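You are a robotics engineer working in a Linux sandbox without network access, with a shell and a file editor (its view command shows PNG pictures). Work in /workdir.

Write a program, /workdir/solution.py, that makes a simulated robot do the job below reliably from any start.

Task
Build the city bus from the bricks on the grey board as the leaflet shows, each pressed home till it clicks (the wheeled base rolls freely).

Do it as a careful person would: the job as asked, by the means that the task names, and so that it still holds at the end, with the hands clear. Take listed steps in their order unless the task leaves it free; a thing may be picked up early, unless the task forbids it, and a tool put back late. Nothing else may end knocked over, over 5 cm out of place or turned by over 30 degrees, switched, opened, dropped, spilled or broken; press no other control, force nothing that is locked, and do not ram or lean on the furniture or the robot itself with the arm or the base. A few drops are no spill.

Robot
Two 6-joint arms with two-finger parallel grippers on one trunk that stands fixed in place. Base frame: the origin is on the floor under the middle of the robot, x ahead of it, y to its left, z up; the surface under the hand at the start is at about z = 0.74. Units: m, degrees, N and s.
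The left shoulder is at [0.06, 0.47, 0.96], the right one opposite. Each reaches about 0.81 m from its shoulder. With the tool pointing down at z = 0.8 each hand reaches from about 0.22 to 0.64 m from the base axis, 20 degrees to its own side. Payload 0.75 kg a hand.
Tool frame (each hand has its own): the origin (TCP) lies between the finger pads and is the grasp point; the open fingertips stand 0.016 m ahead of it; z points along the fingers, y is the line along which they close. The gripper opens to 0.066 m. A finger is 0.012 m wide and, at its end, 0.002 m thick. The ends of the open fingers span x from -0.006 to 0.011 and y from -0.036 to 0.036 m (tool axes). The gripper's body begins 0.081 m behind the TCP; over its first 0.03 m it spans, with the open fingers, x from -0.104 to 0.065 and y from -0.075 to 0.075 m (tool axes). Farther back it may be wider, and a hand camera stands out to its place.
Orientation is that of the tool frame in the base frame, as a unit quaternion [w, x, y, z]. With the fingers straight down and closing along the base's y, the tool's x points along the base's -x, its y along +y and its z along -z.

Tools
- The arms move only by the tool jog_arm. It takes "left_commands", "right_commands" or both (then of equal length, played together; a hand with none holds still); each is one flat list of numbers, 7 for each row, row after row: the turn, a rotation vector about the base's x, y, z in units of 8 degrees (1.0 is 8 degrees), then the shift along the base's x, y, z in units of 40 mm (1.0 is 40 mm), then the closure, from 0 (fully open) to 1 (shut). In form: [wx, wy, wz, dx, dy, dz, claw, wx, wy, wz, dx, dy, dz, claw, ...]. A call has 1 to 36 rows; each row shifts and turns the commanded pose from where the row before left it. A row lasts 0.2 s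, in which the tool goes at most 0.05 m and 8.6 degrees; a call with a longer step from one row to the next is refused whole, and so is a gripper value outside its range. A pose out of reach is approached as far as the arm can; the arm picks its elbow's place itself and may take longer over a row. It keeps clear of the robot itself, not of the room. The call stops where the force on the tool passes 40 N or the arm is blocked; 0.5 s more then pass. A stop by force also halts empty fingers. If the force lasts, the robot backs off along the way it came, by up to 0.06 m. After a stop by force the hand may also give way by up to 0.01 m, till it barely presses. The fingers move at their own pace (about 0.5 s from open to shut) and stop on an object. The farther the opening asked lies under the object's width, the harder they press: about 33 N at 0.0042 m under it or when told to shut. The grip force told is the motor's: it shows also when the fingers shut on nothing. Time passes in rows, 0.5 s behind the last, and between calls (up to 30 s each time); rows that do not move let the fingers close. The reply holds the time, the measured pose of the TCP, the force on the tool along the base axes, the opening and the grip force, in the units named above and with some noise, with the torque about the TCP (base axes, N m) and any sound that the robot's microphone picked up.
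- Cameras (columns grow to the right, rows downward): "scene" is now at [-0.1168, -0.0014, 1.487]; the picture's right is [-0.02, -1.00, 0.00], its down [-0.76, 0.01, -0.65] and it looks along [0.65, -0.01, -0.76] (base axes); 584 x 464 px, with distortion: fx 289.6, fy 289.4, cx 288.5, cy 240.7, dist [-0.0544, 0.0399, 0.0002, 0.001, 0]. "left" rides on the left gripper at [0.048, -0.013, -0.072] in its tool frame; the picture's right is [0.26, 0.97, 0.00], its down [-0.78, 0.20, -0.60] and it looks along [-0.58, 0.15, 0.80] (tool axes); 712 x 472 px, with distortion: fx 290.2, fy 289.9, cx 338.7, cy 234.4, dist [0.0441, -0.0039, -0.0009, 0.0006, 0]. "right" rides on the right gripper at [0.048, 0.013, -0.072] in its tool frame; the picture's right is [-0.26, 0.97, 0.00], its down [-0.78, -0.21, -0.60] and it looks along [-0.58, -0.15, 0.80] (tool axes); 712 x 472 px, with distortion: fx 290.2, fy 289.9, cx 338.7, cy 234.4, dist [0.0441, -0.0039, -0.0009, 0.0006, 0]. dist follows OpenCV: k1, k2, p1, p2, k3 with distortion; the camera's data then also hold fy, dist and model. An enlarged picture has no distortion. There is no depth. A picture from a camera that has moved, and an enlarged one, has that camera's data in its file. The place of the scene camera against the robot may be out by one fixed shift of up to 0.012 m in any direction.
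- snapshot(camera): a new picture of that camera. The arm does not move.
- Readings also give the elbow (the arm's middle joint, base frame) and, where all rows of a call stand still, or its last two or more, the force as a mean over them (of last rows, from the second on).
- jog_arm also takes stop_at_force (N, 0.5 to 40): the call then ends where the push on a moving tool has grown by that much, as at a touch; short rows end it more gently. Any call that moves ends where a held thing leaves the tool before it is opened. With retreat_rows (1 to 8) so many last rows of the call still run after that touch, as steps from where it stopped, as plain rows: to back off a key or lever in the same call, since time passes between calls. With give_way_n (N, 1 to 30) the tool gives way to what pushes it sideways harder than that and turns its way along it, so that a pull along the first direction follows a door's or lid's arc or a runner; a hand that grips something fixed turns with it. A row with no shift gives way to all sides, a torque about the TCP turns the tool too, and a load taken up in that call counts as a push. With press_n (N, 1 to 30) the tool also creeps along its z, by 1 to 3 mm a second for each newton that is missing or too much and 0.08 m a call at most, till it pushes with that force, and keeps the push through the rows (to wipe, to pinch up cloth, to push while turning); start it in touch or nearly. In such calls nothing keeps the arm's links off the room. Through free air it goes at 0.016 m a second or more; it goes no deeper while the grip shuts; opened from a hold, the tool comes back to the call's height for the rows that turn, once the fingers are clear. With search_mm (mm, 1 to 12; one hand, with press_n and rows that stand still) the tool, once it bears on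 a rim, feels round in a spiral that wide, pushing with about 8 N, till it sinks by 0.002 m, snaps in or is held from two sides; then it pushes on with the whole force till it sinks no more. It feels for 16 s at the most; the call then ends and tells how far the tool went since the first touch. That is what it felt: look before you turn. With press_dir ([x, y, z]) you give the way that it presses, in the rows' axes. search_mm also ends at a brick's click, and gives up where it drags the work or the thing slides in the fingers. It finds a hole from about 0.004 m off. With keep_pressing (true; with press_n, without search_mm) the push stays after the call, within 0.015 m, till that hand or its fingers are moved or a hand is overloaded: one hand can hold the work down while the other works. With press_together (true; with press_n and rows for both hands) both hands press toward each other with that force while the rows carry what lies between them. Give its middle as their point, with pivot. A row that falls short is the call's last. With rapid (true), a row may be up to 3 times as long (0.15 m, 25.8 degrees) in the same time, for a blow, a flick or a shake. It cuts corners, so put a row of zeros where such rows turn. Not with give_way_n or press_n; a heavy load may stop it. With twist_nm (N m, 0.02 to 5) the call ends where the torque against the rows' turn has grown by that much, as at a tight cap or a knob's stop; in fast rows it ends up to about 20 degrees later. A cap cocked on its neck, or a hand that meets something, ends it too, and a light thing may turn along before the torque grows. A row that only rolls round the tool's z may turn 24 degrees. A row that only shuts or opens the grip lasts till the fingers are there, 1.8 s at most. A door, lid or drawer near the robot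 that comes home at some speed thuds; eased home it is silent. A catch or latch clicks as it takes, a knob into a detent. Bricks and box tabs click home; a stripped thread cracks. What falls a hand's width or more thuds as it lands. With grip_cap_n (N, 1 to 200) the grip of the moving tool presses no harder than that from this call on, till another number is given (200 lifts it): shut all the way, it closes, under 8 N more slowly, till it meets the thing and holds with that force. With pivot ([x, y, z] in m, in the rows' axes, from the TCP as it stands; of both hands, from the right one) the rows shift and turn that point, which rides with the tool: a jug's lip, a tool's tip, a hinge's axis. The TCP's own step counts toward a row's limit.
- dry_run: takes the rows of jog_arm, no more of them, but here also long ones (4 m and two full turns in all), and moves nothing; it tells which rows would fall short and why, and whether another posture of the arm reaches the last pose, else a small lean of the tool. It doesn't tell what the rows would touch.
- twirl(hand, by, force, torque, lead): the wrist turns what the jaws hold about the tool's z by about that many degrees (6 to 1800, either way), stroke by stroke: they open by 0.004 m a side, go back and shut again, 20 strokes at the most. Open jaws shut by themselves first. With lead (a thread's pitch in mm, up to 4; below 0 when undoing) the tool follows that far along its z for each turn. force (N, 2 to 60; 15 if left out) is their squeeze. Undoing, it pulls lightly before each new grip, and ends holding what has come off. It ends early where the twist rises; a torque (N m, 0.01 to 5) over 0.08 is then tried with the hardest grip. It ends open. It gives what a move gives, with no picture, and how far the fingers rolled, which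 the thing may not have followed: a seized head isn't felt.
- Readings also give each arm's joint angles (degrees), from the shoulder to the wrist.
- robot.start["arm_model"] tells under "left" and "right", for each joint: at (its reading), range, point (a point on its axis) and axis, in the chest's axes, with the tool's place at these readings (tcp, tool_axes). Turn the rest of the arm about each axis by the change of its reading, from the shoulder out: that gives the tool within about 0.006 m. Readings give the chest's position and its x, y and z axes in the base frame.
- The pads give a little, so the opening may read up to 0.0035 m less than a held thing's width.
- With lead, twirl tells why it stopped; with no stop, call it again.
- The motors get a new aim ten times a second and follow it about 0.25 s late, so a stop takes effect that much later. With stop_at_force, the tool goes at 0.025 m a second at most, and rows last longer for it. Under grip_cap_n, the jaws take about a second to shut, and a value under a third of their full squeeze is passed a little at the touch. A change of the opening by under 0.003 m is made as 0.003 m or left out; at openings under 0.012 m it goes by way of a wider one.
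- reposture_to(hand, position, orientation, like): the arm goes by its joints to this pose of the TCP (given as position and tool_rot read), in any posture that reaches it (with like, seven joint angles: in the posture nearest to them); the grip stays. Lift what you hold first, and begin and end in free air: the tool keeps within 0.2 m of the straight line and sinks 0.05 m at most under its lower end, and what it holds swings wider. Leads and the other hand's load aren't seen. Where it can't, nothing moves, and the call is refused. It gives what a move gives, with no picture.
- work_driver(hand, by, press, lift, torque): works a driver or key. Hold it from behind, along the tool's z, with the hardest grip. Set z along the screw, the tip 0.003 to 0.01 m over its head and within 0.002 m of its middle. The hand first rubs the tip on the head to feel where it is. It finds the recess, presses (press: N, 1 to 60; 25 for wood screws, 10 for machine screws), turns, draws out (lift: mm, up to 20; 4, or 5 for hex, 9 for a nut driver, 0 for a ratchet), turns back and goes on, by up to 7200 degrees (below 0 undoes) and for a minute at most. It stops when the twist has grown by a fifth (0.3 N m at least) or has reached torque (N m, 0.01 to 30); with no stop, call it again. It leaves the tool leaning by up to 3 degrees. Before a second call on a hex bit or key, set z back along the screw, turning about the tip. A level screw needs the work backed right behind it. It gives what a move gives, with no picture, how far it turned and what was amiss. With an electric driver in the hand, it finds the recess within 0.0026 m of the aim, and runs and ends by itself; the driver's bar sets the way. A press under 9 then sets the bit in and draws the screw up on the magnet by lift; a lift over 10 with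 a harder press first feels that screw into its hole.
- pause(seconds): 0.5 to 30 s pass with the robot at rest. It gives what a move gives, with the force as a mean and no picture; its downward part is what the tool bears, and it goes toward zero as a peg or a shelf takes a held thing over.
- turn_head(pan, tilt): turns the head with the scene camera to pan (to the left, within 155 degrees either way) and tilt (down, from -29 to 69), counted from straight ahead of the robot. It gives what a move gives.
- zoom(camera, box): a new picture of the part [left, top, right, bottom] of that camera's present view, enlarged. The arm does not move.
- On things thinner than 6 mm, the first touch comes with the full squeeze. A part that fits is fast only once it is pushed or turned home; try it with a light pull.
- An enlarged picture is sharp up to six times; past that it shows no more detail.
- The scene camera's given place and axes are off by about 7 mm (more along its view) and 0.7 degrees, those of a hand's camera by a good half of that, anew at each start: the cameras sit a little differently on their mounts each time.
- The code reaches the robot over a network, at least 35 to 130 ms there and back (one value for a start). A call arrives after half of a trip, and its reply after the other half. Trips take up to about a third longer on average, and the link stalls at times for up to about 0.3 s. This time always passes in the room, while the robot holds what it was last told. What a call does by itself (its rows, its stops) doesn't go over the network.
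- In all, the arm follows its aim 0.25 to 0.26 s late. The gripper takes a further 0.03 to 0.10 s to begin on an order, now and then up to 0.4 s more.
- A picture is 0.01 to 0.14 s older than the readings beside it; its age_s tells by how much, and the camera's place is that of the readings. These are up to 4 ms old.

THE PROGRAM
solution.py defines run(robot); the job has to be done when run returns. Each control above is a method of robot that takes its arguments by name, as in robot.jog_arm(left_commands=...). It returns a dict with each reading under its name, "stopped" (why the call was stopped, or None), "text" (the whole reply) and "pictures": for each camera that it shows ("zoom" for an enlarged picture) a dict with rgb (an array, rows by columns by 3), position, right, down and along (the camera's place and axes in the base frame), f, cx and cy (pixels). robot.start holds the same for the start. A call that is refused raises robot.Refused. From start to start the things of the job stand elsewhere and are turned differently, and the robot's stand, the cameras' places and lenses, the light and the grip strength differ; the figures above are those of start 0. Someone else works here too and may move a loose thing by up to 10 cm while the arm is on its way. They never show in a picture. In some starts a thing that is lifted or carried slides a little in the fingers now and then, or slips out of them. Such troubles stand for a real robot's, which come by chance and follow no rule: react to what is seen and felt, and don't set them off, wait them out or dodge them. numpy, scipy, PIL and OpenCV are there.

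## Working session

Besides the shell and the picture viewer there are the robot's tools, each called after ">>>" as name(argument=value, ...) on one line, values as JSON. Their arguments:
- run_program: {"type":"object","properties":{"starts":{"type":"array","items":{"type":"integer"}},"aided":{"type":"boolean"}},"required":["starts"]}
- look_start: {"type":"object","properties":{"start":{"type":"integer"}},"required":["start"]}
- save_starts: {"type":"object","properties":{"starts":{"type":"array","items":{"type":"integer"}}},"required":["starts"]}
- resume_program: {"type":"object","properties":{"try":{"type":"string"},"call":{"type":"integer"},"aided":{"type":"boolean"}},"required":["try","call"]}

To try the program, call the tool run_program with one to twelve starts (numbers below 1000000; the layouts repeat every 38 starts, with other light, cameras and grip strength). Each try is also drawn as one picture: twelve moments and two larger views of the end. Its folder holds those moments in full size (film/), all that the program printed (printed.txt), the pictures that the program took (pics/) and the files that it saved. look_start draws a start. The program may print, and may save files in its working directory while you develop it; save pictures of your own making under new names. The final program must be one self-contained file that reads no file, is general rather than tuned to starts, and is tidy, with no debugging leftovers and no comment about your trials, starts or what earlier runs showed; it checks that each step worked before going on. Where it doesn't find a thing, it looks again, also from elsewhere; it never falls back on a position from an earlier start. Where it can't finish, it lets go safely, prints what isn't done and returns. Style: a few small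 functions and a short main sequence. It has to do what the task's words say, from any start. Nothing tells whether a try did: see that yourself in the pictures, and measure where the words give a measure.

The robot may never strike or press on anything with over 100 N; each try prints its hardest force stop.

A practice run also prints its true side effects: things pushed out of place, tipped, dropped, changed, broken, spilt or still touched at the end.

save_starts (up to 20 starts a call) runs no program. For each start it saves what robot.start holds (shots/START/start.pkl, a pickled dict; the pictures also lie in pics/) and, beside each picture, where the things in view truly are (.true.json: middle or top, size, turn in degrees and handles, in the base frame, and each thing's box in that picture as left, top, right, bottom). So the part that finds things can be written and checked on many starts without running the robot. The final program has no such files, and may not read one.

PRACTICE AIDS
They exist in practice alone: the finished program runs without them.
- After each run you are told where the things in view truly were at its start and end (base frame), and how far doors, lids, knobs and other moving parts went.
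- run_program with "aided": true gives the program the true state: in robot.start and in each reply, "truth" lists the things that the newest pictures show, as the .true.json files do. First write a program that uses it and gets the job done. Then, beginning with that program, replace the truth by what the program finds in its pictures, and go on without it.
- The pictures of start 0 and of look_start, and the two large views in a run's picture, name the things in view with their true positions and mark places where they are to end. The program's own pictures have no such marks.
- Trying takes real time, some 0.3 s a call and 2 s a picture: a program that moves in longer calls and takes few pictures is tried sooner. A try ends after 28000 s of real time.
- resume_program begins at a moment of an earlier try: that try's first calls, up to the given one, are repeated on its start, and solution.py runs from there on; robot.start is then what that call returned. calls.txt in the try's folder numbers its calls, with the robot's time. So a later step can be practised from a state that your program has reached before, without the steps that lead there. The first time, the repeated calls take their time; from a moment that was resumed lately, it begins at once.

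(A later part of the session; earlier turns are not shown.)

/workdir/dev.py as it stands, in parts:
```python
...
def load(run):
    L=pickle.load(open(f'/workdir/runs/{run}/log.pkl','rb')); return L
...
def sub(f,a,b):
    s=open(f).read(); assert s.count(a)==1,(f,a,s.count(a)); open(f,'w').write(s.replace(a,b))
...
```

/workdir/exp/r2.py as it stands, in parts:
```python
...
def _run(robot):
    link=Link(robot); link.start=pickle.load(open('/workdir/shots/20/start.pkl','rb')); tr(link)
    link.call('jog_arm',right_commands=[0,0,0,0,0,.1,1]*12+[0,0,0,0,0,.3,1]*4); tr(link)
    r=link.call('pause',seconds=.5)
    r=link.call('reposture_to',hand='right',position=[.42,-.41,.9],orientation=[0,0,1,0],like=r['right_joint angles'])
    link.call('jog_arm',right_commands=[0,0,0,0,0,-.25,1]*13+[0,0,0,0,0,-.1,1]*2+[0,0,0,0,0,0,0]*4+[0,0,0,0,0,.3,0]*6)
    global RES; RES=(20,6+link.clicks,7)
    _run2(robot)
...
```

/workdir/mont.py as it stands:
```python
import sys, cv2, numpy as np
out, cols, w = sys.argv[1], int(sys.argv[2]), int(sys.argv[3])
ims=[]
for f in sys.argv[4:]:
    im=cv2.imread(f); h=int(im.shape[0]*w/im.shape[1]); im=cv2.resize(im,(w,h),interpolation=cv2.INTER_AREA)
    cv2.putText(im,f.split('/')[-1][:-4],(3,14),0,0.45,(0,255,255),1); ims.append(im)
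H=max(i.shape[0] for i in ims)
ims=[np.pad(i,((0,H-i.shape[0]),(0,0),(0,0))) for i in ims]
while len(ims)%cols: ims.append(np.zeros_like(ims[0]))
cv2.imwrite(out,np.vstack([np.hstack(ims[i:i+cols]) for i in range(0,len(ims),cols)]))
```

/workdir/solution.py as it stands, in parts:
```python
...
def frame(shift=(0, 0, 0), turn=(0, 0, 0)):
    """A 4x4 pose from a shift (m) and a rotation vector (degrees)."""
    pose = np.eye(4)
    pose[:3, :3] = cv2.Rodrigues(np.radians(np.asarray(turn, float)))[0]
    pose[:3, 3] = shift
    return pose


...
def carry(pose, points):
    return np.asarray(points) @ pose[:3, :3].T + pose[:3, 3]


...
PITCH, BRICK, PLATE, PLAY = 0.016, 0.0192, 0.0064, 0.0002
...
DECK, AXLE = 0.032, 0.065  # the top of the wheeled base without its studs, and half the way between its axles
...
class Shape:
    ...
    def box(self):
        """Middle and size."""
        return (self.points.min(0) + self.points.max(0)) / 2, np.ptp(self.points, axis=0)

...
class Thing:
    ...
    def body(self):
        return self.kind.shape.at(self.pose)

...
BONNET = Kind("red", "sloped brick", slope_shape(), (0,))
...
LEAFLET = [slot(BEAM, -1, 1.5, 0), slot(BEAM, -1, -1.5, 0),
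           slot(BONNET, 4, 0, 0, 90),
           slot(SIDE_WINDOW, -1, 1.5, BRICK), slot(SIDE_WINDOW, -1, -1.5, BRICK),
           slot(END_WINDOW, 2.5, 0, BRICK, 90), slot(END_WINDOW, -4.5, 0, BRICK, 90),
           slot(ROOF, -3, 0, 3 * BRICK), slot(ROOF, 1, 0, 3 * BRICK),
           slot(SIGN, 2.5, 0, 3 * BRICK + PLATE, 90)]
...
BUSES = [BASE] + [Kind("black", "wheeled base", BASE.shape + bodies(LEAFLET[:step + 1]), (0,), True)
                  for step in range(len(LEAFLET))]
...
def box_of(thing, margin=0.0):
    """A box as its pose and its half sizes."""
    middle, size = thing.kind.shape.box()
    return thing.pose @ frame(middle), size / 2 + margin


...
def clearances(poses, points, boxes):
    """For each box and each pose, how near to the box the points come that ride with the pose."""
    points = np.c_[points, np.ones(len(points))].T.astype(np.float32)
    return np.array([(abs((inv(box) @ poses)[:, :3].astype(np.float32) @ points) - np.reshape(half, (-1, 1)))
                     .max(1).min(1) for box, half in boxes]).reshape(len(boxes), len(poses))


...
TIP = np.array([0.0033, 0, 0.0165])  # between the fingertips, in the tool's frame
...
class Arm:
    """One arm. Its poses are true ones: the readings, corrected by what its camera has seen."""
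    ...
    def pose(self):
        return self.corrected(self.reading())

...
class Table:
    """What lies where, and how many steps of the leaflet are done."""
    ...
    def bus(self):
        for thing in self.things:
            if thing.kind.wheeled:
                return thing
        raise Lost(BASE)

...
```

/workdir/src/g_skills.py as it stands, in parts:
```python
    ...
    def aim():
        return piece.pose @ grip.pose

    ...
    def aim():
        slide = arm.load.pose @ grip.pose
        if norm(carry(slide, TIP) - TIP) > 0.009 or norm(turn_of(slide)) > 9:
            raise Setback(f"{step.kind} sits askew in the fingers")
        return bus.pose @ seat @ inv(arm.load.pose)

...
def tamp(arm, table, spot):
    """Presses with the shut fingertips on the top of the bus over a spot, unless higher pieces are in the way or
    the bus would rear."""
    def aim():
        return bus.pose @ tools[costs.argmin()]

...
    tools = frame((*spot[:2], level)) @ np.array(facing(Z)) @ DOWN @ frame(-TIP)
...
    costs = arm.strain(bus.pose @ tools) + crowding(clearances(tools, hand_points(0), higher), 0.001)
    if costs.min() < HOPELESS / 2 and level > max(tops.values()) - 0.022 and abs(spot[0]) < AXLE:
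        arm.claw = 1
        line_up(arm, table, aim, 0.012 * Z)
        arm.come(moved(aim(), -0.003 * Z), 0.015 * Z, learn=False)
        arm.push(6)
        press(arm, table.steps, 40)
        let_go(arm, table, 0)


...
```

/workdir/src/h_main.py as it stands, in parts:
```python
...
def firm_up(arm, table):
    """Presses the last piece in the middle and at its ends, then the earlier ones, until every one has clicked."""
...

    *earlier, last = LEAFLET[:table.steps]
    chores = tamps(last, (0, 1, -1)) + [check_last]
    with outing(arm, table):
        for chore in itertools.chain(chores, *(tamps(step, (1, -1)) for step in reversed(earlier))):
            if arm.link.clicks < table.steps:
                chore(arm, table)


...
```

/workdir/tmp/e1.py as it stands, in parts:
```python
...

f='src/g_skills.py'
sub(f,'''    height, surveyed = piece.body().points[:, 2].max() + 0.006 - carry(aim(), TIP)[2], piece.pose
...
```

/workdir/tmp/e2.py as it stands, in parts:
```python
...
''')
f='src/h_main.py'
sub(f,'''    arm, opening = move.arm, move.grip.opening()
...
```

```bash
cd /workdir && python - <<'E'
from ed import sub
sub('src/h_main.py','''    def tamps(step, shares):
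        length, aside = step.kind.shape.box()[1][0], PITCH / 3 * (step.kind is BONNET)
        return [partial(tamp, spot=carry(step.pose, (share * length, aside, 0))) for share in shares]
''','''    def tamps(step, ends):
        reach, aside = min(PITCH, step.kind.shape.box()[1][0] / 4), PITCH / 3 * (step.kind is BONNET)
        return [partial(tamp, spot=carry(step.pose, (end * reach, aside, 0))) for end in ends]
''')
sub('src/h_main.py','tamps(last, (0, -0.25, 0.25))','tamps(last, (0, 1, -1))')
sub('src/h_main.py','tamps(step, (-0.25, 0.25))','tamps(step, (1, -1))')
sub('src/g_skills.py','''    bus, points = table.bus(), BUSES[table.steps].shape.points
    level = points[norm((points - spot)[:, :2], axis=1) < PITCH / 2, 2].max()
''','''    bus, tops = table.bus(), {step: step.body().points[:, 2].max() for step in LEAFLET[:table.steps]}
    level = max(tops[step] for step in tops if clearances(frame()[None], [spot], [box_of(step, Z)]) < 0)
''')
sub('src/g_skills.py','''    higher = [box_of(step) for step in LEAFLET[:table.steps] if step.pose[2, 3] > level - PLATE]
''','''    higher = [box_of(step) for step in tops if tops[step] > level + PLAY]
''')
sub('src/g_skills.py','level > points[:, 2].max() - 0.022','level > max(tops.values()) - 0.022')
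E
./mk.sh; awk 'length>120' solution.py; cat > tmp/t50.py <<'E'
exec(open('dev.py').read())
class R: start=pickle.load(open('shots/20/start.pkl','rb')); clicks=0
arm=Arm(R,'right'); T=Table(R)
class Stop(Exception): pass
def line_up(arm,table,aim,off): OUT.append((carry(inv(table.bus().pose)@aim(),TIP)*1000).round().astype(int).tolist())
Arm.come=Arm.push=press=let_go=check_last=withdraw=lambda *a,**k:None
for n in (1,3,5,7,8,9,10):
    T.steps=n; T.things=[Thing(BUSES[n],frame((.5,-.24,.746),115*Z))]; OUT=[]; firm_up(arm,T); print(n,str(OUT).replace(' ',''))
E
python tmp/t50.py; timeout 500 python tmp/t10.py tmp/plan.png 6 12 19 20 2>&1 | cut -c1-330
```

```text
1562 solution.py
1 [[-16,24,55],[0,24,55],[-32,24,55]]
3 [[59,0,55],[59,16,55],[59,-16,55],[0,-24,55],[-32,-24,55],[0,24,55],[-32,24,55]]
5 [[-16,-24,94],[0,-24,94],[-32,-24,94],[0,24,94],[-32,24,94],[0,-24,94],[-32,-24,94],[0,24,94],[-32,24,94]]
7 [[40,16,94],[40,-16,94],[0,-24,94],[-32,-24,94],[0,24,94],[-32,24,94],[0,-24,94],[-32,-24,94],[0,24,94],[-32,24,94]]
8 [[-48,0,100],[-32,0,100],[-64,0,100],[40,16,94],[40,-16,94],[0,-24,94],[-32,-24,100],[0,24,94],[-32,24,100],[0,-24,94],[-32,-24,100],[0,24,94],[-32,24,100]]
9 [[16,0,100],[32,0,100],[0,0,100],[-32,0,100],[-64,0,100],[40,16,100],[40,-16,100],[0,-24,100],[-32,-24,100],[0,24,100],[-32,24,100],[0,-24,100],[-32,-24,100],[0,24,100],[-32,24,100]]
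10 [[40,0,119],[40,8,119],[40,-8,119],[0,0,100],[-32,0,100],[-64,0,100],[0,-24,100],[-32,-24,100],[0,24,100],[-32,24,100],[0,-24,100],[-32,-24,100],[0,24,100],[-32,24,100]]
6 18s Rred>:34 Rred>:49 Rbla>t40:27b33 Rblu:12 Lblu>t20:34 Rblu:18 Rred:16 Ryel>t40:38 Ryel:12 Lyel>t30:30 Ryel:16 Lwhi>t20:31 Rwhi:14 Lwhi>t30:35 Rwhi:14 Rred:21 Lred>t40:49 Rred:23 Lyel>t20:33 Ryel:15
12 23s Rbla>:16 Rblu:13 Lblu>t40:40 Rblu>t40:31 Rblu:14 Rred:16 Ryel:12 Lyel>t30:29 Ryel:14 Lwhi>t20:29 Rwhi:14 Lwhi>t20:29 Rwhi:13 Rred:32 Lred>t40:48 Rred:22 Lyel>t20:31 Ryel:15
19 21s Rred>:33 Rbla>:15 Rblu:12 Lblu>:28 Rblu:14 Rred:16 Ryel:12 Lyel>t10:27 Ryel:13 Lwhi>t10:26 Rwhi:13 Lwhi>t20:27 Rwhi:12 Rred>t10:48 Rred:21 Lred>t20:47 Rred:22 Lyel>t10:65 Ryel>t40:36 Ryel:13
20 15s Rred>:33 Ryel>:27 Rbla>t12:34L7b33 Rblu:16 Lblu>t20:34 Rblu:19 Rred:16 Ryel:12 Lyel>t40:32 Ryel:16 Lwhi>t40:32 Rwhi:15 Lwhi>t30:32 Rwhi:15 Rred:20 Lred>t30:53 Rred:25 Lyel>t30:33 Ryel:16
```

```bash
cd /workdir && python - <<'E'
from ed import sub
sub('src/g_skills.py','abs(spot[0]) < AXLE:','abs(spot[0]) < AXLE - 0.005:')
E
./mk.sh; awk 'length>120' solution.py; cp solution.py tmp/final_v2.py; cp -r src tmp/src_v6
```

```text
1562 solution.py
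```

>>> run_program(starts=[26,27,28,29,30,31])

```text
start 26: the program ran to its end; ended at 1215 s after 669 calls; force stops 0; side effects: none; picture: runs/028_start26/film.png
truly, at the start (base frame, m): black wheeled base middle [0.527, -0.385, 0.764], turned 80.0 degrees; blue one-by-eight brick middle [0.353, -0.318, 0.758], turned -90.0 degrees; blue one-by-eight brick middle [0.324, 0.162, 0.757], turned -108.0 degrees; red two-by-four sloped brick middle [0.425, -0.29, 0.758], turned 18.0 degrees; yellow one-by-four window frame middle [0.313, -0.362, 0.761], turned -105.0 degrees; yellow one-by-four window frame middle [0.546, 0.026, 0.767], turned 75.0 degrees; white one-by-four window frame middle [0.427, 0.254, 0.767], turned 105.0 degrees; white one-by-four window frame middle [0.507, 0.308, 0.761], turned -163.0 degrees; red four-by-four building plate middle [0.567, 0.175, 0.751], turned -164.0 degrees; red four-by-four building plate middle [0.392, -0.559, 0.745], turned -51.0 degrees; yellow one-by-two brick middle [0.445, 0.167, 0.758], turned -117.0 degrees; toy wheel middle [0.499, -0.314, 0.76], turned to 0.0 degrees (shut 0.0, open 360.0); building board middle [0.485, -0.12, 0.743], turned -90.0 degrees; toy wheel middle [0.476, -0.442, 0.76], turned to 0.0 degrees (shut 0.0, open 360.0); toy wheel middle [0.578, -0.328, 0.76], turned to 0.0 degrees (shut 0.0, open 360.0)
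truly, at the end (base frame, m): black wheeled base middle [0.525, -0.393, 0.764], turned 80.0 degrees; blue one-by-eight brick middle [0.499, -0.405, 0.79], turned -100.0 degrees; blue one-by-eight brick middle [0.546, -0.413, 0.79], turned -100.0 degrees; red two-by-four sloped brick middle [0.536, -0.33, 0.79], turned 80.0 degrees; yellow one-by-four window frame middle [0.499, -0.405, 0.819], turned -100.0 degrees; yellow one-by-four window frame middle [0.546, -0.413, 0.819], turned 80.0 degrees; white one-by-four window frame middle [0.532, -0.354, 0.818], turned -10.0 degrees; white one-by-four window frame middle [0.513, -0.464, 0.819], turned -10.0 degrees; red four-by-four building plate middle [0.528, -0.377, 0.841], turned 80.0 degrees; red four-by-four building plate middle [0.517, -0.44, 0.841], turned 80.0 degrees; yellow one-by-two brick middle [0.532, -0.353, 0.854], turned 170.0 degrees; toy wheel middle [0.475, -0.451, 0.76], turned to -42.1 degrees (shut 0.0, open 360.0); toy wheel middle [0.496, -0.322, 0.76], turned to -48.6 degrees (shut 0.0, open 360.0); toy wheel middle [0.575, -0.336, 0.76], turned to -21.3 degrees (shut 0.0, open 360.0)
truly, parts that move: toy wheel turns from 0 (shut) to 360 (open) degrees: 0 at the start, -6.8 to 0 on the way, -6.8 at the end; toy wheel turns from 0 (shut) to 360 (open) degrees: 0 at the start, -7 to 0 on the way, -5.9 at the end; toy wheel turns from 0 (shut) to 360 (open) degrees: 0 at the start, 0 to 0 on the way, 0 at the end; toy wheel turns from 0 (shut) to 360 (open) degrees: 0 at the start, -7.6 to 0 on the way, -7.6 at the end; toy wheel turns from 0 (shut) to 360 (open) degrees: 7.9 at the start, 4.3 to 7.9 on the way, 4.6 at the end; toy wheel turns from 0 (shut) to 360 (open) degrees: 7.9 at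 the start, 7.9 to 7.9 on the way, 7.9 at the end; toy wheel turns from 0 (shut) to 360 (open) degrees: 7.9 at the start, 4.3 to 7.9 on the way, 4.3 at the end; toy wheel turns from 0 (shut) to 360 (open) degrees: 7.9 at the start, 7.9 to 7.9 on the way, 7.9 at the end
Setback: the right hand came down on something.
The bus is built, and every piece has clicked home.

start 27: the program ran to its end; ended at 1736 s after 949 calls; force stops 5, the hardest at 43 N; side effects: none; picture: runs/028_start27/film.png
truly, at the start (base frame, m): black wheeled base middle [0.58, -0.346, 0.764], turned 64.0 degrees; blue one-by-eight brick middle [0.314, -0.351, 0.755], turned -67.0 degrees; blue one-by-eight brick middle [0.359, 0.121, 0.758], turned -91.0 degrees; red two-by-four sloped brick middle [0.408, -0.296, 0.758], turned -179.0 degrees; yellow one-by-four window frame middle [0.349, -0.509, 0.767], turned -50.0 degrees; yellow one-by-four window frame middle [0.414, 0.028, 0.767], turned 107.0 degrees; white one-by-four window frame middle [0.431, 0.207, 0.767], turned -105.0 degrees; white one-by-four window frame middle [0.55, 0.302, 0.761], turned -177.0 degrees; red four-by-four building plate middle [0.557, 0.182, 0.751], turned -109.0 degrees; red four-by-four building plate middle [0.424, -0.419, 0.751], turned -28.0 degrees; yellow one-by-two brick middle [0.542, 0.105, 0.758], turned 140.0 degrees; building board middle [0.48, -0.126, 0.743], turned -88.0 degrees; toy wheel middle [0.572, -0.27, 0.76], turned to 0.0 degrees (shut 0.0, open 360.0); toy wheel middle [0.516, -0.388, 0.76], turned to 0.0 degrees (shut 0.0, open 360.0)
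truly, at the end (base frame, m): black wheeled base middle [0.527, -0.266, 0.764], turned 106.0 degrees; blue one-by-eight brick middle [0.508, -0.288, 0.79], turned 106.0 degrees; blue one-by-eight brick middle [0.555, -0.275, 0.79], turned -74.0 degrees; red two-by-four sloped brick middle [0.51, -0.205, 0.79], turned 106.0 degrees; yellow one-by-four window frame middle [0.508, -0.288, 0.818], turned 106.0 degrees; yellow one-by-four window frame middle [0.555, -0.275, 0.818], turned 106.0 degrees; white one-by-four window frame middle [0.516, -0.228, 0.818], turned -164.0 degrees; white one-by-four window frame middle [0.547, -0.336, 0.819], turned 16.0 degrees; red four-by-four building plate middle [0.523, -0.251, 0.841], turned 106.0 degrees; red four-by-four building plate middle [0.54, -0.313, 0.841], turned -164.0 degrees; yellow one-by-two brick middle [0.516, -0.228, 0.854], turned 16.0 degrees; toy wheel middle [0.506, -0.34, 0.76], turned to 2.0 degrees (shut 0.0, open 360.0); toy wheel middle [0.471, -0.215, 0.76], turned to 17.1 degrees (shut 0.0, open 360.0); toy wheel middle [0.548, -0.193, 0.76], turned to 33.0 degrees (shut 0.0, open 360.0); building board middle [0.48, -0.126, 0.743], turned -88.0 degrees
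truly, parts that move: toy wheel turns from 0 (shut) to 360 (open) degrees: 0 at the start, 0 to 1.2 on the way, 1.2 at the end; toy wheel turns from 0 (shut) to 360 (open) degrees: 0 at the start, 0 to 0 on the way, 0 at the end; toy wheel turns from 0 (shut) to 360 (open) degrees: 0 at the start, 0 to 1.2 on the way, 1.2 at the end; toy wheel turns from 0 (shut) to 360 (open) degrees: 0 at the start, 0 to 1.2 on the way, 1.2 at the end; toy wheel turns from 0 (shut) to 360 (open) degrees: 1.2 at the start, 1.2 to 1.2 on the way, 1.2 at the end; toy wheel turns from 0 (shut) to 360 (open) degrees: 1.2 at the start, 1.2 to 1.2 on the way, 1.2 at the end; toy wheel turns from 0 (shut) to 360 (open) degrees: 0 at the start, 0 to 0 on the way, 0 at the end; toy wheel turns from 0 (shut) to 360 (open) degrees: 1.3 at the start, 1.3 to 1.3 on the way, 1.3 at the end
Setback: the right arm was stopped: stopped in row 25 (right hand): the held thing left the tool; the commanded pose is now the measured one.
The bus is built, and every piece has clicked home.

start 28: the program ran to its end; ended at 1379 s after 731 calls; force stops 0; side effects: none; picture: runs/028_start28/film.png
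truly, at the start (base frame, m): black wheeled base middle [0.569, -0.195, 0.764], turned -92.0 degrees; blue one-by-eight brick middle [0.384, -0.391, 0.755], turned -108.0 degrees; blue one-by-eight brick middle [0.4, 0.242, 0.758], turned -67.0 degrees; red two-by-four sloped brick middle [0.448, -0.142, 0.758], turned 176.0 degrees; yellow one-by-four window frame middle [0.548, -0.31, 0.767], turned 179.0 degrees; yellow one-by-four window frame middle [0.481, 0.181, 0.767], turned -15.0 degrees; white one-by-four window frame middle [0.508, 0.275, 0.767], turned -140.0 degrees; white one-by-four window frame middle [0.627, 0.233, 0.767], turned 57.0 degrees; red four-by-four building plate middle [0.513, 0.426, 0.749], turned -104.0 degrees; red four-by-four building plate middle [0.382, -0.183, 0.751], turned -92.0 degrees; yellow one-by-two brick middle [0.569, 0.289, 0.758], turned 40.0 degrees; toy wheel middle [0.531, -0.128, 0.76], turned to 0.0 degrees (shut 0.0, open 360.0); building board middle [0.532, 0.022, 0.743], turned -93.0 degrees; toy wheel middle [0.526, -0.258, 0.76], turned to 0.0 degrees (shut 0.0, open 360.0)
truly, at the end (base frame, m): black wheeled base middle [0.523, -0.239, 0.764], turned -93.0 degrees; blue one-by-eight brick middle [0.498, -0.254, 0.79], turned -93.0 degrees; blue one-by-eight brick middle [0.546, -0.257, 0.79], turned -93.0 degrees; red two-by-four sloped brick middle [0.526, -0.176, 0.79], turned 87.0 degrees; yellow one-by-four window frame middle [0.498, -0.254, 0.818], turned 87.0 degrees; yellow one-by-four window frame middle [0.546, -0.257, 0.819], turned 87.0 degrees; white one-by-four window frame middle [0.525, -0.2, 0.819], turned -3.0 degrees; white one-by-four window frame middle [0.519, -0.311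, 0.819], turned -3.0 degrees; red four-by-four building plate middle [0.524, -0.223, 0.841], turned -93.0 degrees; red four-by-four building plate middle [0.52, -0.287, 0.841], turned 177.0 degrees; yellow one-by-two brick middle [0.525, -0.2, 0.854], turned -3.0 degrees; toy wheel middle [0.479, -0.302, 0.76], turned to 22.6 degrees (shut 0.0, open 360.0); toy wheel middle [0.486, -0.172, 0.76], turned to -15.9 degrees (shut 0.0, open 360.0); toy wheel middle [0.567, -0.177, 0.76], turned to -46.9 degrees (shut 0.0, open 360.0)
truly, parts that move: toy wheel turns from 0 (shut) to 360 (open) degrees: 0 at the start, 0 to 0 on the way, 0 at the end; toy wheel turns from 0 (shut) to 360 (open) degrees: 0 at the start, 0 to 0 on the way, 0 at the end; toy wheel turns from 0 (shut) to 360 (open) degrees: 0 at the start, 0 to 0 on the way, 0 at the end; toy wheel turns from 0 (shut) to 360 (open) degrees: 0 at the start, 0 to 0 on the way, 0 at the end; toy wheel turns from 0 (shut) to 360 (open) degrees: -1.3 at the start, -1.3 to -1.3 on the way, -1.3 at the end; toy wheel turns from 0 (shut) to 360 (open) degrees: -3.4 at the start, -3.4 to -3.4 on the way, -3.4 at the end; toy wheel turns from 0 (shut) to 360 (open) degrees: -0.5 at the start, -0.5 to -0.5 on the way, -0.5 at the end; toy wheel turns from 0 (shut) to 360 (open) degrees: -0 at the start, -0 to -0 on the way, -0 at the end
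The bus is built, and every piece has clicked home.

start 29: the program ran to its end; ended at 1568 s after 865 calls; force stops 0; side effects: none; picture: runs/028_start29/film.png
truly, at the start (base frame, m): black wheeled base middle [0.6, -0.342, 0.764], turned -83.0 degrees; blue one-by-eight brick middle [0.353, -0.268, 0.758], turned -90.0 degrees; blue one-by-eight brick middle [0.539, 0.347, 0.755], turned 135.0 degrees; red two-by-four sloped brick middle [0.481, -0.22, 0.758], turned 140.0 degrees; yellow one-by-four window frame middle [0.314, -0.309, 0.761], turned 104.0 degrees; yellow one-by-four window frame middle [0.42, 0.102, 0.767], turned 170.0 degrees; white one-by-four window frame middle [0.545, 0.131, 0.767], turned -12.0 degrees; white one-by-four window frame middle [0.403, 0.345, 0.761], turned -134.0 degrees; red four-by-four building plate middle [0.435, 0.254, 0.751], turned -165.0 degrees; red four-by-four building plate middle [0.49, -0.422, 0.751], turned 5.0 degrees; yellow one-by-two brick middle [0.566, 0.184, 0.758], turned -47.0 degrees; building board middle [0.485, -0.07, 0.743], turned -90.0 degrees; toy wheel middle [0.552, -0.282, 0.76], turned to -0.0 degrees (shut 0.0, open 360.0); toy wheel middle [0.632, -0.273, 0.76], turned to 0.0 degrees (shut 0.0, open 360.0); toy wheel middle [0.568, -0.411, 0.76], turned to 0.0 degrees (shut 0.0, open 360.0)
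truly, at the end (base frame, m): black wheeled base middle [0.514, -0.31, 0.764], turned -75.0 degrees; blue one-by-eight brick middle [0.495, -0.332, 0.79], turned 105.0 degrees; blue one-by-eight brick middle [0.541, -0.32, 0.79], turned 105.0 degrees; red two-by-four sloped brick middle [0.497, -0.248, 0.79], turned 105.0 degrees; yellow one-by-four window frame middle [0.494, -0.332, 0.818], turned 105.0 degrees; yellow one-by-four window frame middle [0.541, -0.32, 0.819], turned 105.0 degrees; white one-by-four window frame middle [0.503, -0.271, 0.818], turned -165.0 degrees; white one-by-four window frame middle [0.532, -0.38, 0.818], turned -165.0 degrees; red four-by-four building plate middle [0.51, -0.295, 0.841], turned -165.0 degrees; red four-by-four building plate middle [0.526, -0.357, 0.841], turned 105.0 degrees; yellow one-by-two brick middle [0.503, -0.271, 0.854], turned 15.0 degrees; toy wheel middle [0.491, -0.383, 0.76], turned to 10.5 degrees (shut 0.0, open 360.0); toy wheel middle [0.458, -0.257, 0.76], turned to -15.0 degrees (shut 0.0, open 360.0); toy wheel middle [0.536, -0.237, 0.76], turned to -0.6 degrees (shut 0.0, open 360.0)
truly, parts that move: toy wheel turns from 0 (shut) to 360 (open) degrees: -0 at the start, -0 to 0.3 on the way, 0.3 at the end; toy wheel turns from 0 (shut) to 360 (open) degrees: 0 at the start, 0 to 0.9 on the way, 0.9 at the end; toy wheel turns from 0 (shut) to 360 (open) degrees: 0 at the start, 0 to 0 on the way, 0 at the end; toy wheel turns from 0 (shut) to 360 (open) degrees: 0 at the start, 0 to 0 on the way, 0 at the end; toy wheel turns from 0 (shut) to 360 (open) degrees: 0 at the start, 0 to 0 on the way, 0 at the end; toy wheel turns from 0 (shut) to 360 (open) degrees: -0.4 at the start, -0.4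 to -0.4 on the way, -0.4 at the end; toy wheel turns from 0 (shut) to 360 (open) degrees: 2.1 at the start, 2.1 to 2.1 on the way, 2.1 at the end; toy wheel turns from 0 (shut) to 360 (open) degrees: 0.5 at the start, 0.5 to 0.5 on the way, 0.5 at the end
Setback: the right arm was stopped: stopped in row 4 (right hand): the held thing left the tool; the commanded pose is now the measured one.
Setback: the right arm was stopped: stopped in row 8 (right hand): the held thing left the tool; the commanded pose is now the measured one.
Setback: the red 4x4 plate is not where it was.
The bus is built, and every piece has clicked home.

start 30: the program ran to its end; ended at 1438 s after 810 calls; force stops 1, the hardest at 40 N; side effects: none; picture: runs/028_start30/film.png
truly, at the start (base frame, m): black wheeled base middle [0.57, -0.174, 0.764], turned -24.0 degrees; blue one-by-eight brick middle [0.316, -0.293, 0.756], turned 68.0 degrees; blue one-by-eight brick middle [0.494, 0.3, 0.758], turned -179.0 degrees; red two-by-four sloped brick middle [0.431, -0.142, 0.758], turned -94.0 degrees; yellow one-by-four window frame middle [0.409, -0.335, 0.767], turned -82.0 degrees; yellow one-by-four window frame middle [0.476, 0.18, 0.767], turned -144.0 degrees; white one-by-four window frame middle [0.456, 0.462, 0.761], turned -90.0 degrees; white one-by-four window frame middle [0.568, 0.245, 0.767], turned 59.0 degrees; red four-by-four building plate middle [0.544, 0.396, 0.751], turned -5.0 degrees; red four-by-four building plate middle [0.49, -0.307, 0.751], turned -119.0 degrees; yellow one-by-two brick middle [0.334, 0.389, 0.758], turned 142.0 degrees; toy wheel middle [0.527, -0.111, 0.76], turned to 0.0 degrees (shut 0.0, open 360.0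); building board middle [0.485, 0.03, 0.743], turned -90.0 degrees; toy wheel middle [0.494, -0.184, 0.76], turned to -0.0 degrees (shut 0.0, open 360.0); toy wheel middle [0.646, -0.164, 0.76], turned to 0.0 degrees (shut 0.0, open 360.0); toy wheel middle [0.613, -0.237, 0.76], turned to 0.0 degrees (shut 0.0, open 360.0)
truly, at the end (base frame, m): black wheeled base middle [0.51, -0.234, 0.764], turned 105.0 degrees; blue one-by-eight brick middle [0.529, -0.213, 0.79], turned -75.0 degrees; blue one-by-eight brick middle [0.483, -0.225, 0.79], turned -75.0 degrees; red two-by-four sloped brick middle [0.527, -0.296, 0.79], turned -75.0 degrees; yellow one-by-four window frame middle [0.483, -0.225, 0.818], turned -75.0 degrees; white one-by-four window frame middle [0.491, -0.165, 0.818], turned -165.0 degrees; white one-by-four window frame middle [0.52, -0.273, 0.818], turned -165.0 degrees; red four-by-four building plate middle [0.514, -0.25, 0.841], turned 15.0 degrees; red four-by-four building plate middle [0.497, -0.188, 0.841], turned -75.0 degrees; yellow one-by-two brick middle [0.52, -0.273, 0.854], turned -165.0 degrees; toy wheel middle [0.488, -0.308, 0.76], turned to 10.8 degrees (shut 0.0, open 360.0); toy wheel middle [0.566, -0.287, 0.76], turned to 42.5 degrees (shut 0.0, open 360.0); toy wheel middle [0.454, -0.182, 0.76], turned to 25.5 degrees (shut 0.0, open 360.0); toy wheel middle [0.532, -0.161, 0.76], turned to 29.8 degrees (shut 0.0, open 360.0)
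truly, parts that move: toy wheel turns from 0 (shut) to 360 (open) degrees: 0 at the start, 0 to 0 on the way, -0 at the end; toy wheel turns from 0 (shut) to 360 (open) degrees: -0 at the start, -0 to 0.1 on the way, 0.1 at the end; toy wheel turns from 0 (shut) to 360 (open) degrees: 0 at the start, 0 to 0 on the way, 0 at the end; toy wheel turns from 0 (shut) to 360 (open) degrees: 0 at the start, 0 to 0.1 on the way, 0.1 at the end; toy wheel turns from 0 (shut) to 360 (open) degrees: -0 at the start, -0 to -0 on the way, -0 at the end; toy wheel turns from 0 (shut) to 360 (open) degrees: -0.9 at the start, -0.9 to -0.9 on the way, -0.9 at the end; toy wheel turns from 0 (shut) to 360 (open) degrees: 0.1 at the start, 0.1 to 0.1 on the way, 0.1 at the end; toy wheel turns from 0 (shut) to 360 (open) degrees: 0 at the start, 0 to 0 on the way, 0 at the end
Setback: the red sloped brick is not where it was.
The bus is built, and every piece has clicked home.

start 31: the program ran to its end; ended at 1672 s after 953 calls; force stops 0; side effects: none; picture: runs/028_start31/film.png
truly, at the start (base frame, m): black wheeled base middle [0.523, -0.249, 0.764], turned 177.0 degrees; blue one-by-eight brick middle [0.291, -0.258, 0.758], turned 110.0 degrees; blue one-by-eight brick middle [0.573, 0.244, 0.758], turned 165.0 degrees; red two-by-four sloped brick middle [0.358, -0.188, 0.758], turned 179.0 degrees; yellow one-by-four window frame middle [0.249, -0.387, 0.748], turned -111.0 degrees; yellow one-by-four window frame middle [0.387, 0.157, 0.767], turned 80.0 degrees; white one-by-four window frame middle [0.303, 0.397, 0.761], turned -130.0 degrees; white one-by-four window frame middle [0.426, 0.249, 0.767], turned -169.0 degrees; red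 four-by-four building plate middle [0.489, 0.332, 0.751], turned 130.0 degrees; red four-by-four building plate middle [0.386, -0.341, 0.751], turned -87.0 degrees; yellow one-by-two brick middle [0.302, 0.228, 0.758], turned -22.0 degrees; building board middle [0.435, -0.02, 0.743], turned -90.0 degrees; toy wheel middle [0.46, -0.205, 0.76], turned to 0.0 degrees (shut 0.0, open 360.0); toy wheel middle [0.456, -0.285, 0.76], turned to 0.0 degrees (shut 0.0, open 360.0)
truly, at the end (base frame, m): black wheeled base middle [0.508, -0.288, 0.764], turned 92.0 degrees; blue one-by-eight brick middle [0.485, -0.305, 0.79], turned -88.0 degrees; blue one-by-eight brick middle [0.533, -0.303, 0.79], turned 92.0 degrees; red two-by-four sloped brick middle [0.506, -0.224, 0.79], turned 92.0 degrees; yellow one-by-four window frame middle [0.485, -0.305, 0.819], turned -88.0 degrees; yellow one-by-four window frame middle [0.533, -0.303, 0.819], turned 92.0 degrees; white one-by-four window frame middle [0.511, -0.36, 0.818], turned -178.0 degrees; white one-by-four window frame middle [0.507, -0.248, 0.819], turned 2.0 degrees; red four-by-four building plate middle [0.397, 0.093, 0.751], turned 50.0 degrees; red four-by-four building plate middle [0.51, -0.336, 0.841], turned -178.0 degrees; yellow one-by-two brick middle [0.302, 0.228, 0.758], turned -22.0 degrees; toy wheel middle [0.471, -0.355, 0.76], turned to -5.5 degrees (shut 0.0, open 360.0); toy wheel middle [0.466, -0.225, 0.76], turned to -42.5 degrees (shut 0.0, open 360.0)
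truly, parts that move: toy wheel turns from 0 (shut) to 360 (open) degrees: 0 at the start, 0 to 0 on the way, 0 at the end; toy wheel turns from 0 (shut) to 360 (open) degrees: 0 at the start, 0 to 0 on the way, 0 at the end; toy wheel turns from 0 (shut) to 360 (open) degrees: 0 at the start, 0 to 0 on the way, 0 at the end; toy wheel turns from 0 (shut) to 360 (open) degrees: 0 at the start, 0 to 0 on the way, 0 at the end; toy wheel turns from 0 (shut) to 360 (open) degrees: -0.1 at the start, -0.1 to -0.1 on the way, -0.1 at the end; toy wheel turns from 0 (shut) to 360 (open) degrees: 0.8 at the start, 0.8 to 0.8 on the way, 0.8 at the end; toy wheel turns from 0 (shut) to 360 (open) degrees: -0.1 at the start, -0.1 to -0.1 on the way, -0.1 at the end; toy wheel turns from 0 (shut) to 360 (open) degrees: 0.8 at the start, 0.8 to 0.8 on the way, 0.8 at the end
Setback: the black wheeled base is not where it was.
Setback: the black wheeled base is not where it was.
Setback: the black wheeled base is not where it was.
Setback: the black wheeled base is not where it was.
Setback: the black wheeled base is not where it was.
Setback: the black wheeled base is not where it was.
Setback: the black wheeled base is not where it was.
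Setback: the black wheeled base is not where it was.
Setback: the black wheeled base is not where it was.
Setback: the black wheeled base is not where it was.
Setback: the black wheeled base is not where it was.
Setback: the black wheeled base is not where it was.
Setback: the black wheeled base is not where it was.
Setback: the black wheeled base is not where it was.
Setback: the right arm was stopped: stopped in row 5 (right hand): the held thing left the tool; the commanded pose is now the measured one.
Setback: the left arm was stopped: stopped in row 17 (left hand): the held thing left the tool; the commanded pose is now the measured one.
Not done: the red 4x4 plate is not on the bus; the yellow 1x2 brick is not on the bus; the bus is not seen standing as built.
```

```bash
cd /workdir; cat tl.py m.sh; python tl.py 028_start31 480 953 | cut -c1-200 | head -70
```

```text
# tl.py run [from to] : timeline of zoom pictures (hand camera places, grouped by outing)
import sys,glob,json
J=sorted(glob.glob(f'runs/{sys.argv[1]}/pics/*_zoom.json'),key=lambda j:int(j.split('/')[-1].split('_')[0]))
C=[int(l.split()[0]) for l in open(f'runs/{sys.argv[1]}/calls.txt') if l.split()[3]=='zoom']
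lo,hi=(int(sys.argv[2]),int(sys.argv[3])) if len(sys.argv)>2 else (0,9999)
g=[]
def flush():
    if g:
        f=lambda d:'%d,%d,%d'%tuple(1000*x for x in d['position'])
        if len(sys.argv)>4: print(' '.join('p%d(%s)'%(n,f(d)) for n,c,d in g))
        else: print('call',g[0][1],'p%d-%d'%(g[0][0],g[-1][0]),len(g),f(g[0][2]),'->',f(g[-1][2]))
    g.clear()
for j,c in zip(J,C):
    d=json.load(open(j)); n=int(j.split('/')[-1].split('_')[0])
    if not lo<=n<=hi: continue
    if d['position'][2]>1.4: flush()
    else: g.append((n,c,d))
flush()
#!/bin/bash
# m.sh run cols width n...
r=$1; c=$2; w=$3; shift 3; python mont.py tmp/a.png $c $w $(for n in "$@"; do f=$(printf "runs/$r/pics/%03d_zoom.png" $n); [ -f $f ] && echo $f; done)
call 436 p481-503 8 296,-75,863 -> 519,-362,901
call 466 p512-550 15 314,-174,931 -> 524,-195,906
call 512 p560-566 4 281,-387,920 -> 263,-379,845
call 536 p585-602 8 263,-329,913 -> 366,-76,861
call 570 p620-634 6 416,-90,914 -> 403,-204,811
call 599 p650-675 10 325,-130,955 -> 476,-364,940
call 632 p684-697 6 384,223,939 -> 297,36,867
call 660 p713-747 14 303,-65,944 -> 519,-362,937
call 702 p756-769 6 361,220,936 -> 301,35,872
call 731 p786-818 13 305,-64,940 -> 464,-250,948
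call 771 p827-844 8 319,385,951 -> 340,-61,882
call 806 p863-915 21 322,-97,942 -> 466,-350,946
call 867 p925-953 13 428,-355,910 -> 496,-383,934
```

```bash
cd /workdir && python tl.py 028_start31 0 480 | cut -c1-200; python tl.py 028_start31 925 2000 | cut -c1-200; python tl.py 028_start31 863 915 v
```

```text
call 2 p2-4 2 304,-456,1067 -> 303,457,1069
call 24 p35-50 6 486,-248,940 -> 524,-251,877
call 52 p69-184 40 288,-214,930 -> 479,-353,906
call 165 p194-194 1 433,-288,935 -> 433,-288,935
call 177 p207-207 1 434,-287,934 -> 434,-287,934
call 189 p220-224 3 447,-307,939 -> 441,-294,902
call 205 p237-242 3 446,-308,939 -> 443,-295,904
call 221 p255-259 3 446,-308,939 -> 443,-293,904
call 237 p272-276 3 447,-308,939 -> 442,-292,905
call 253 p289-293 3 446,-307,938 -> 442,-294,903
call 269 p306-310 3 448,-307,940 -> 443,-293,903
call 285 p323-327 3 447,-308,939 -> 442,-293,904
call 301 p340-344 3 447,-308,939 -> 444,-295,904
call 317 p356-361 3 447,-307,939 -> 443,-294,903
call 333 p373-378 3 448,-307,938 -> 442,-292,904
call 349 p390-394 3 447,-308,939 -> 443,-294,904
call 365 p407-411 3 446,-307,940 -> 443,-294,903
call 381 p424-428 3 446,-307,939 -> 442,-295,903
call 405 p449-461 6 492,241,905 -> 299,47,841
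call 434 p479-479 1 296,-64,923 -> 296,-64,923
call 867 p925-964 16 428,-355,910 -> 496,-385,951
call 914 p974-978 3 465,-328,986 -> 467,-327,950
call 938 p998-1007 5 429,265,893 -> 444,272,846
p863(322,-97,942) p865(313,-100,883) p867(311,-100,862) p870(311,-99,890) p872(460,-357,971) p874(467,-358,928) p877(469,-356,919) p880(470,-356,926) p882(467,-356,965) p884(467,-355,927) p888(468,-355,918) p891(468,-354,926) p893(467,-353,964) p895(467,-351,926) p897(466,-353,925) p900(467,-351,918) p903(468,-351,926) p905(466,-351,964) p907(467,-350,927) p910(467,-350,916) p915(466,-350,946)
```

```bash
cd /workdir && python tl.py 028_start31 69 242 v; ./m.sh 028_start31 3 640 78 84 176 180 184 193 194 220 224
```

```text
p69(288,-214,930) p71(283,-217,870) p73(289,-217,867) p76(288,-217,847) p79(289,-217,881) p82(467,-401,921) p84(468,-350,882) p86(476,-354,884) p89(479,-353,887) p91(481,-353,887) p94(479,-352,879) p98(478,-352,885) p100(478,-402,924) p102(473,-352,885) p104(479,-354,888) p108(479,-354,879) p111(478,-354,885) p113(478,-400,925) p116(472,-352,886) p118(479,-355,886) p121(480,-353,879) p124(479,-354,885) p127(478,-400,924) p129(472,-351,887) p131(478,-354,885) p134(480,-351,879) p141(480,-352,878) p144(480,-351,884) p146(480,-398,924) p149(473,-351,887) p151(477,-353,888) p154(477,-351,879) p160(477,-352,877) p164(477,-351,882) p166(479,-399,923) p168(474,-352,884) p170(477,-353,885) p174(480,-353,878) p180(480,-354,877) p184(479,-353,906)
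p194(433,-288,935)
p207(434,-287,934)
p220(447,-307,939) p222(432,-291,900) p224(441,-294,902)
p237(446,-308,939) p240(433,-291,901) p242(443,-295,904)
```

View /workdir/tmp/a.png

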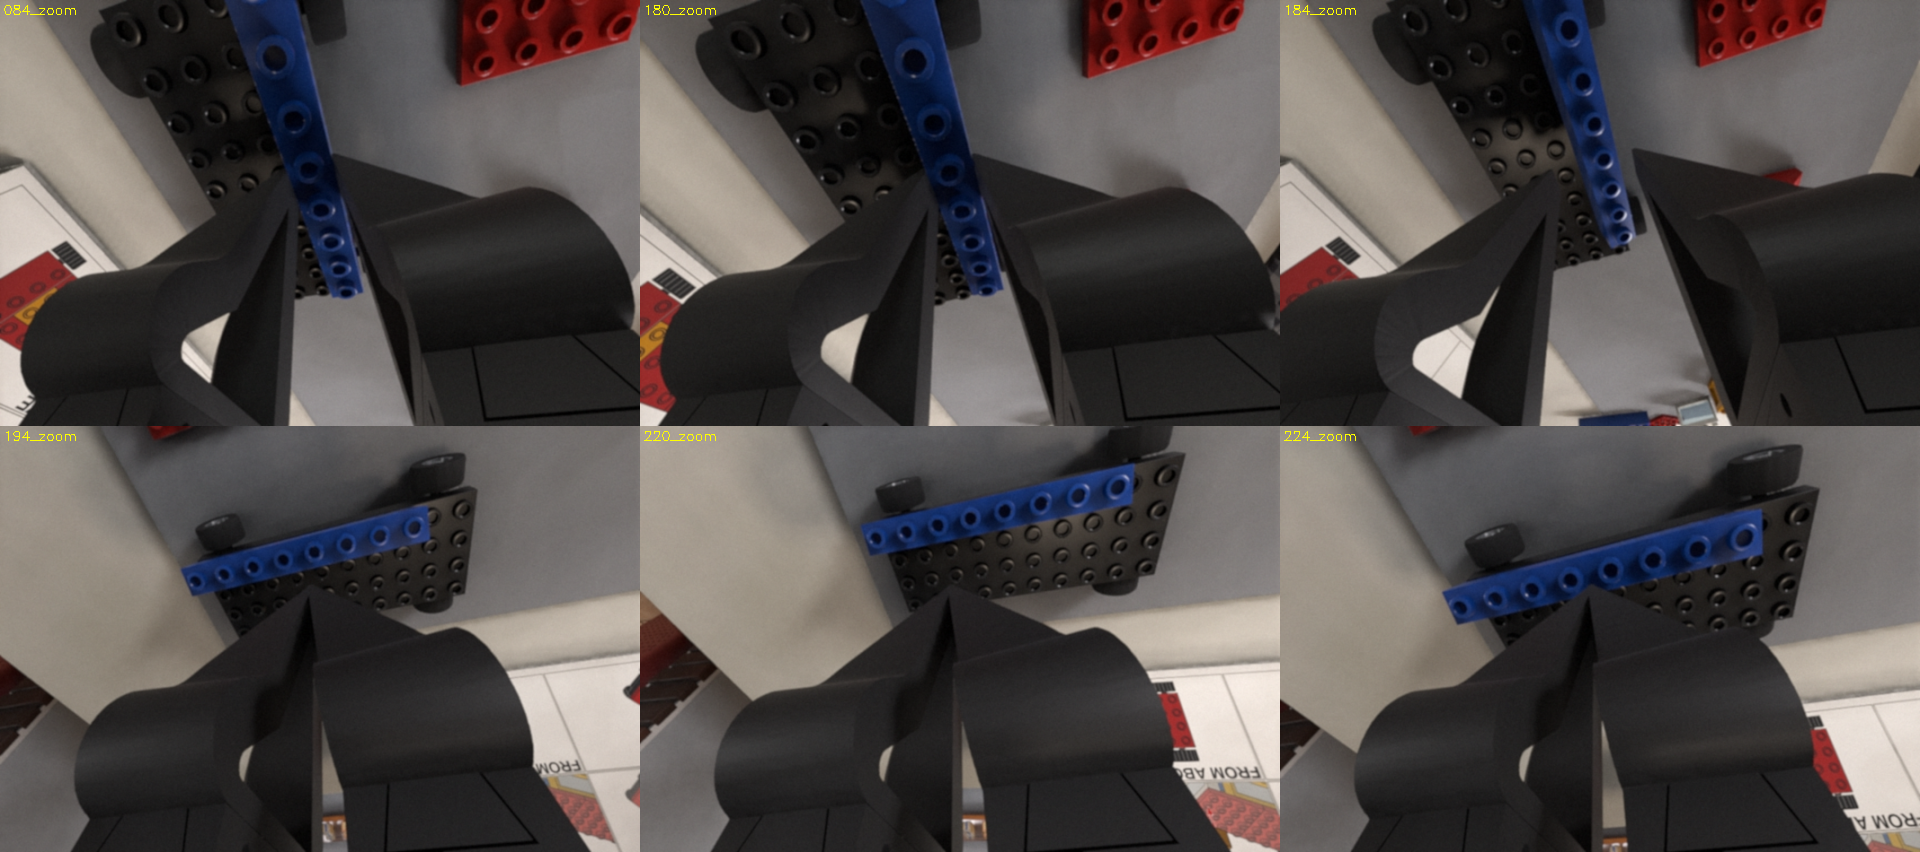

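```bash
cd /workdir && cat dev.py | cut -c1-220
```

```text
import glob, pickle, sys, time, json
for f in sorted(glob.glob('/workdir/src/[a-y]_*.py')): exec(compile(open(f).read(), f, 'exec'))
np.set_printoptions(precision=2, suppress=True, linewidth=200)
def draw(v, shape, pose, im=None, others=None, col=(0,255,0), up=2):
    if im is None: im=cv2.resize(v.rgb[:,:,::-1],None,fx=up,fy=up,interpolation=cv2.INTER_CUBIC)
    e=v.visible(shape,pose,others or Shape())
    if len(e)==0: return im
    for p in v.trace(e,pose)[1]:
        cv2.circle(im,tuple(np.round(((p+0.5)*up-0.5)*8).astype(int)),6,col,-1,cv2.LINE_AA,3)
    return im
def grid(ims,cols,out='/workdir/tmp/a.png',w=None):
    if w: ims=[cv2.resize(i,(w,int(i.shape[0]*w/i.shape[1])),interpolation=cv2.INTER_AREA) for i in ims]
    H=max(i.shape[0] for i in ims); W=max(i.shape[1] for i in ims)
    ims=[np.pad(i,((0,H-i.shape[0]),(0,W-i.shape[1]),(0,0))) for i in ims]
    while len(ims)%cols: ims.append(np.zeros_like(ims[0]))
    cv2.imwrite(out,np.vstack([np.hstack(ims[i:i+cols]) for i in range(0,len(ims),cols)]))
SH={'black wheeled base':base_shape(),'blue one-by-eight brick':brick_shape(8,1,BRICK),'red two-by-four sloped brick':slope_shape(),
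 'yellow one-by-four window frame':window_shape(),'white one-by-four window frame':window_shape(),'red four-by-four building plate':brick_shape(4,4,PLATE),'yellow one-by-two brick':brick_shape(2,1,BRICK)}
def tpose(t):
    return frame((*t['centre'][:2],t['foot_top_z'][0]),(0,0,t['yaw']+(90 if 'slope' in t['name'] else 0)))
def load(run):
    L=pickle.load(open(f'/workdir/runs/{run}/log.pkl','rb')); return L
def view_of(l):
    v=View(dict(rgb=cv2.imdecode(l['png'],1),f=l['f'],cx=l['middle'][0],cy=l['middle'][1]),l['camera']); v.covered=cv2.imdecode(l['covered'],0)
    return v,[(Shape([e.astype(float)],s),P) for e,s,P in l['fits']]
def pic(l):
    z=dict(l['pic']); z['rgb']=cv2.imdecode(z['rgb'],1); return z
class Fake:
    """replays scene zooms of run 010 by warping the stored pictures"""
    def __init__(s,n):
        s.start=pickle.load(open(f'/workdir/shots/{n}/start.pkl','rb')); L=[l for l in load(f'010_start{n}') if 'pic' in l]; s.P=[pic(l) for l in L]; s.truth=L[0]['truth']; s.n=0
    def turn_head(s,**k): return {}
    def zoom(s,camera,box):
        s.n+=1; W=s.P[0]; k=584/(box[2]-box[0]); z=dict(W,f=W['f']*k,cx=(W['cx']-box[0])*k,cy=(W['cy']-box[1])*k); out=np.zeros((464,584,3),np.uint8)
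        K=lambda p:np.array([[p['f'],0,p['cx']],[0,p['f'],p['cy']],[0,0,1]])@np.array([p[a] for a in('right','down','along')])
        def cost(p):
            c=K(p)@inv(K(z))@(292,232,1); return norm(c[:2]/c[2]-(292,232))/150+abs(np.log(p['f']/z['f']))*2
        for p in sorted(s.P,key=cost)[::-1]: cv2.warpPerspective(p['rgb'],K(z)@inv(K(p)),(584,464),out,cv2.INTER_CUBIC,cv2.BORDER_TRANSPARENT)
        z['rgb']=out; return {'pictures':{'zoom':z}}
def sub(f,a,b):
    s=open(f).read(); assert s.count(a)==1,(f,a,s.count(a)); open(f,'w').write(s.replace(a,b))
KINDS=[*BUSES,BEAM,BONNET,SIDE_WINDOW,END_WINDOW,ROOF,SIGN]
def rundir(run): return glob.glob(f'/workdir/runs/{run}*')[0] if 'start' not in run else f'/workdir/runs/{run}'
def readlog(run):
    V={}; f=open(rundir(run)+'/log.pkl','rb')
    while 1:
        try: t,n,d=pickle.load(f)
        except Exception: return V
        if t=='view': V[n]=d; d['fits']=[]
        else: V[n]['fits'].append(d)
def view_of(l):
    v=View({'pictures':{'zoom':dict(rgb=cv2.imdecode(l['png'],1),f=l['f'],cx=l['middle'][0],cy=l['middle'][1])}},l['camera']); v.covered=cv2.imdecode(l['covered'],0); return v
def others_of(f): return bodies([Thing(KINDS[k],p) for k,p in f['others']])
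def mm(T): return '%s%s'%((T[:3,3]*1000).round(1),turn_of(T).round(1))
def surveys(run):
    """groups of consecutive scene zooms of a run"""
    G=[]; last=-9
    for j in sorted(glob.glob(rundir(run)+'/pics/*_zoom.json'),key=lambda j:int(j.split('/')[-1].split('_')[0])):
        d=json.load(open(j)); n=int(j.split('/')[-1].split('_')[0])
        if d['position'][2]>1.4:
            if n>last+3: G.append([])
            G[-1].append(dict(d,file=j[:-4]+'png')); last=n
    return G
class FakeRun(Fake):
    Refused=KeyError
    def __init__(s,run): s.start=pickle.load(open('/workdir/shots/0/start.pkl','rb')); s.G=surveys(run); s.n=0; s.use(0); s.W=s.P[0]
    def use(s,i): s.P=([s.W] if i else [])+[dict(d,rgb=cv2.imread(d['file'])[:,:,::-1].copy()) for d in s.G[i]]
```

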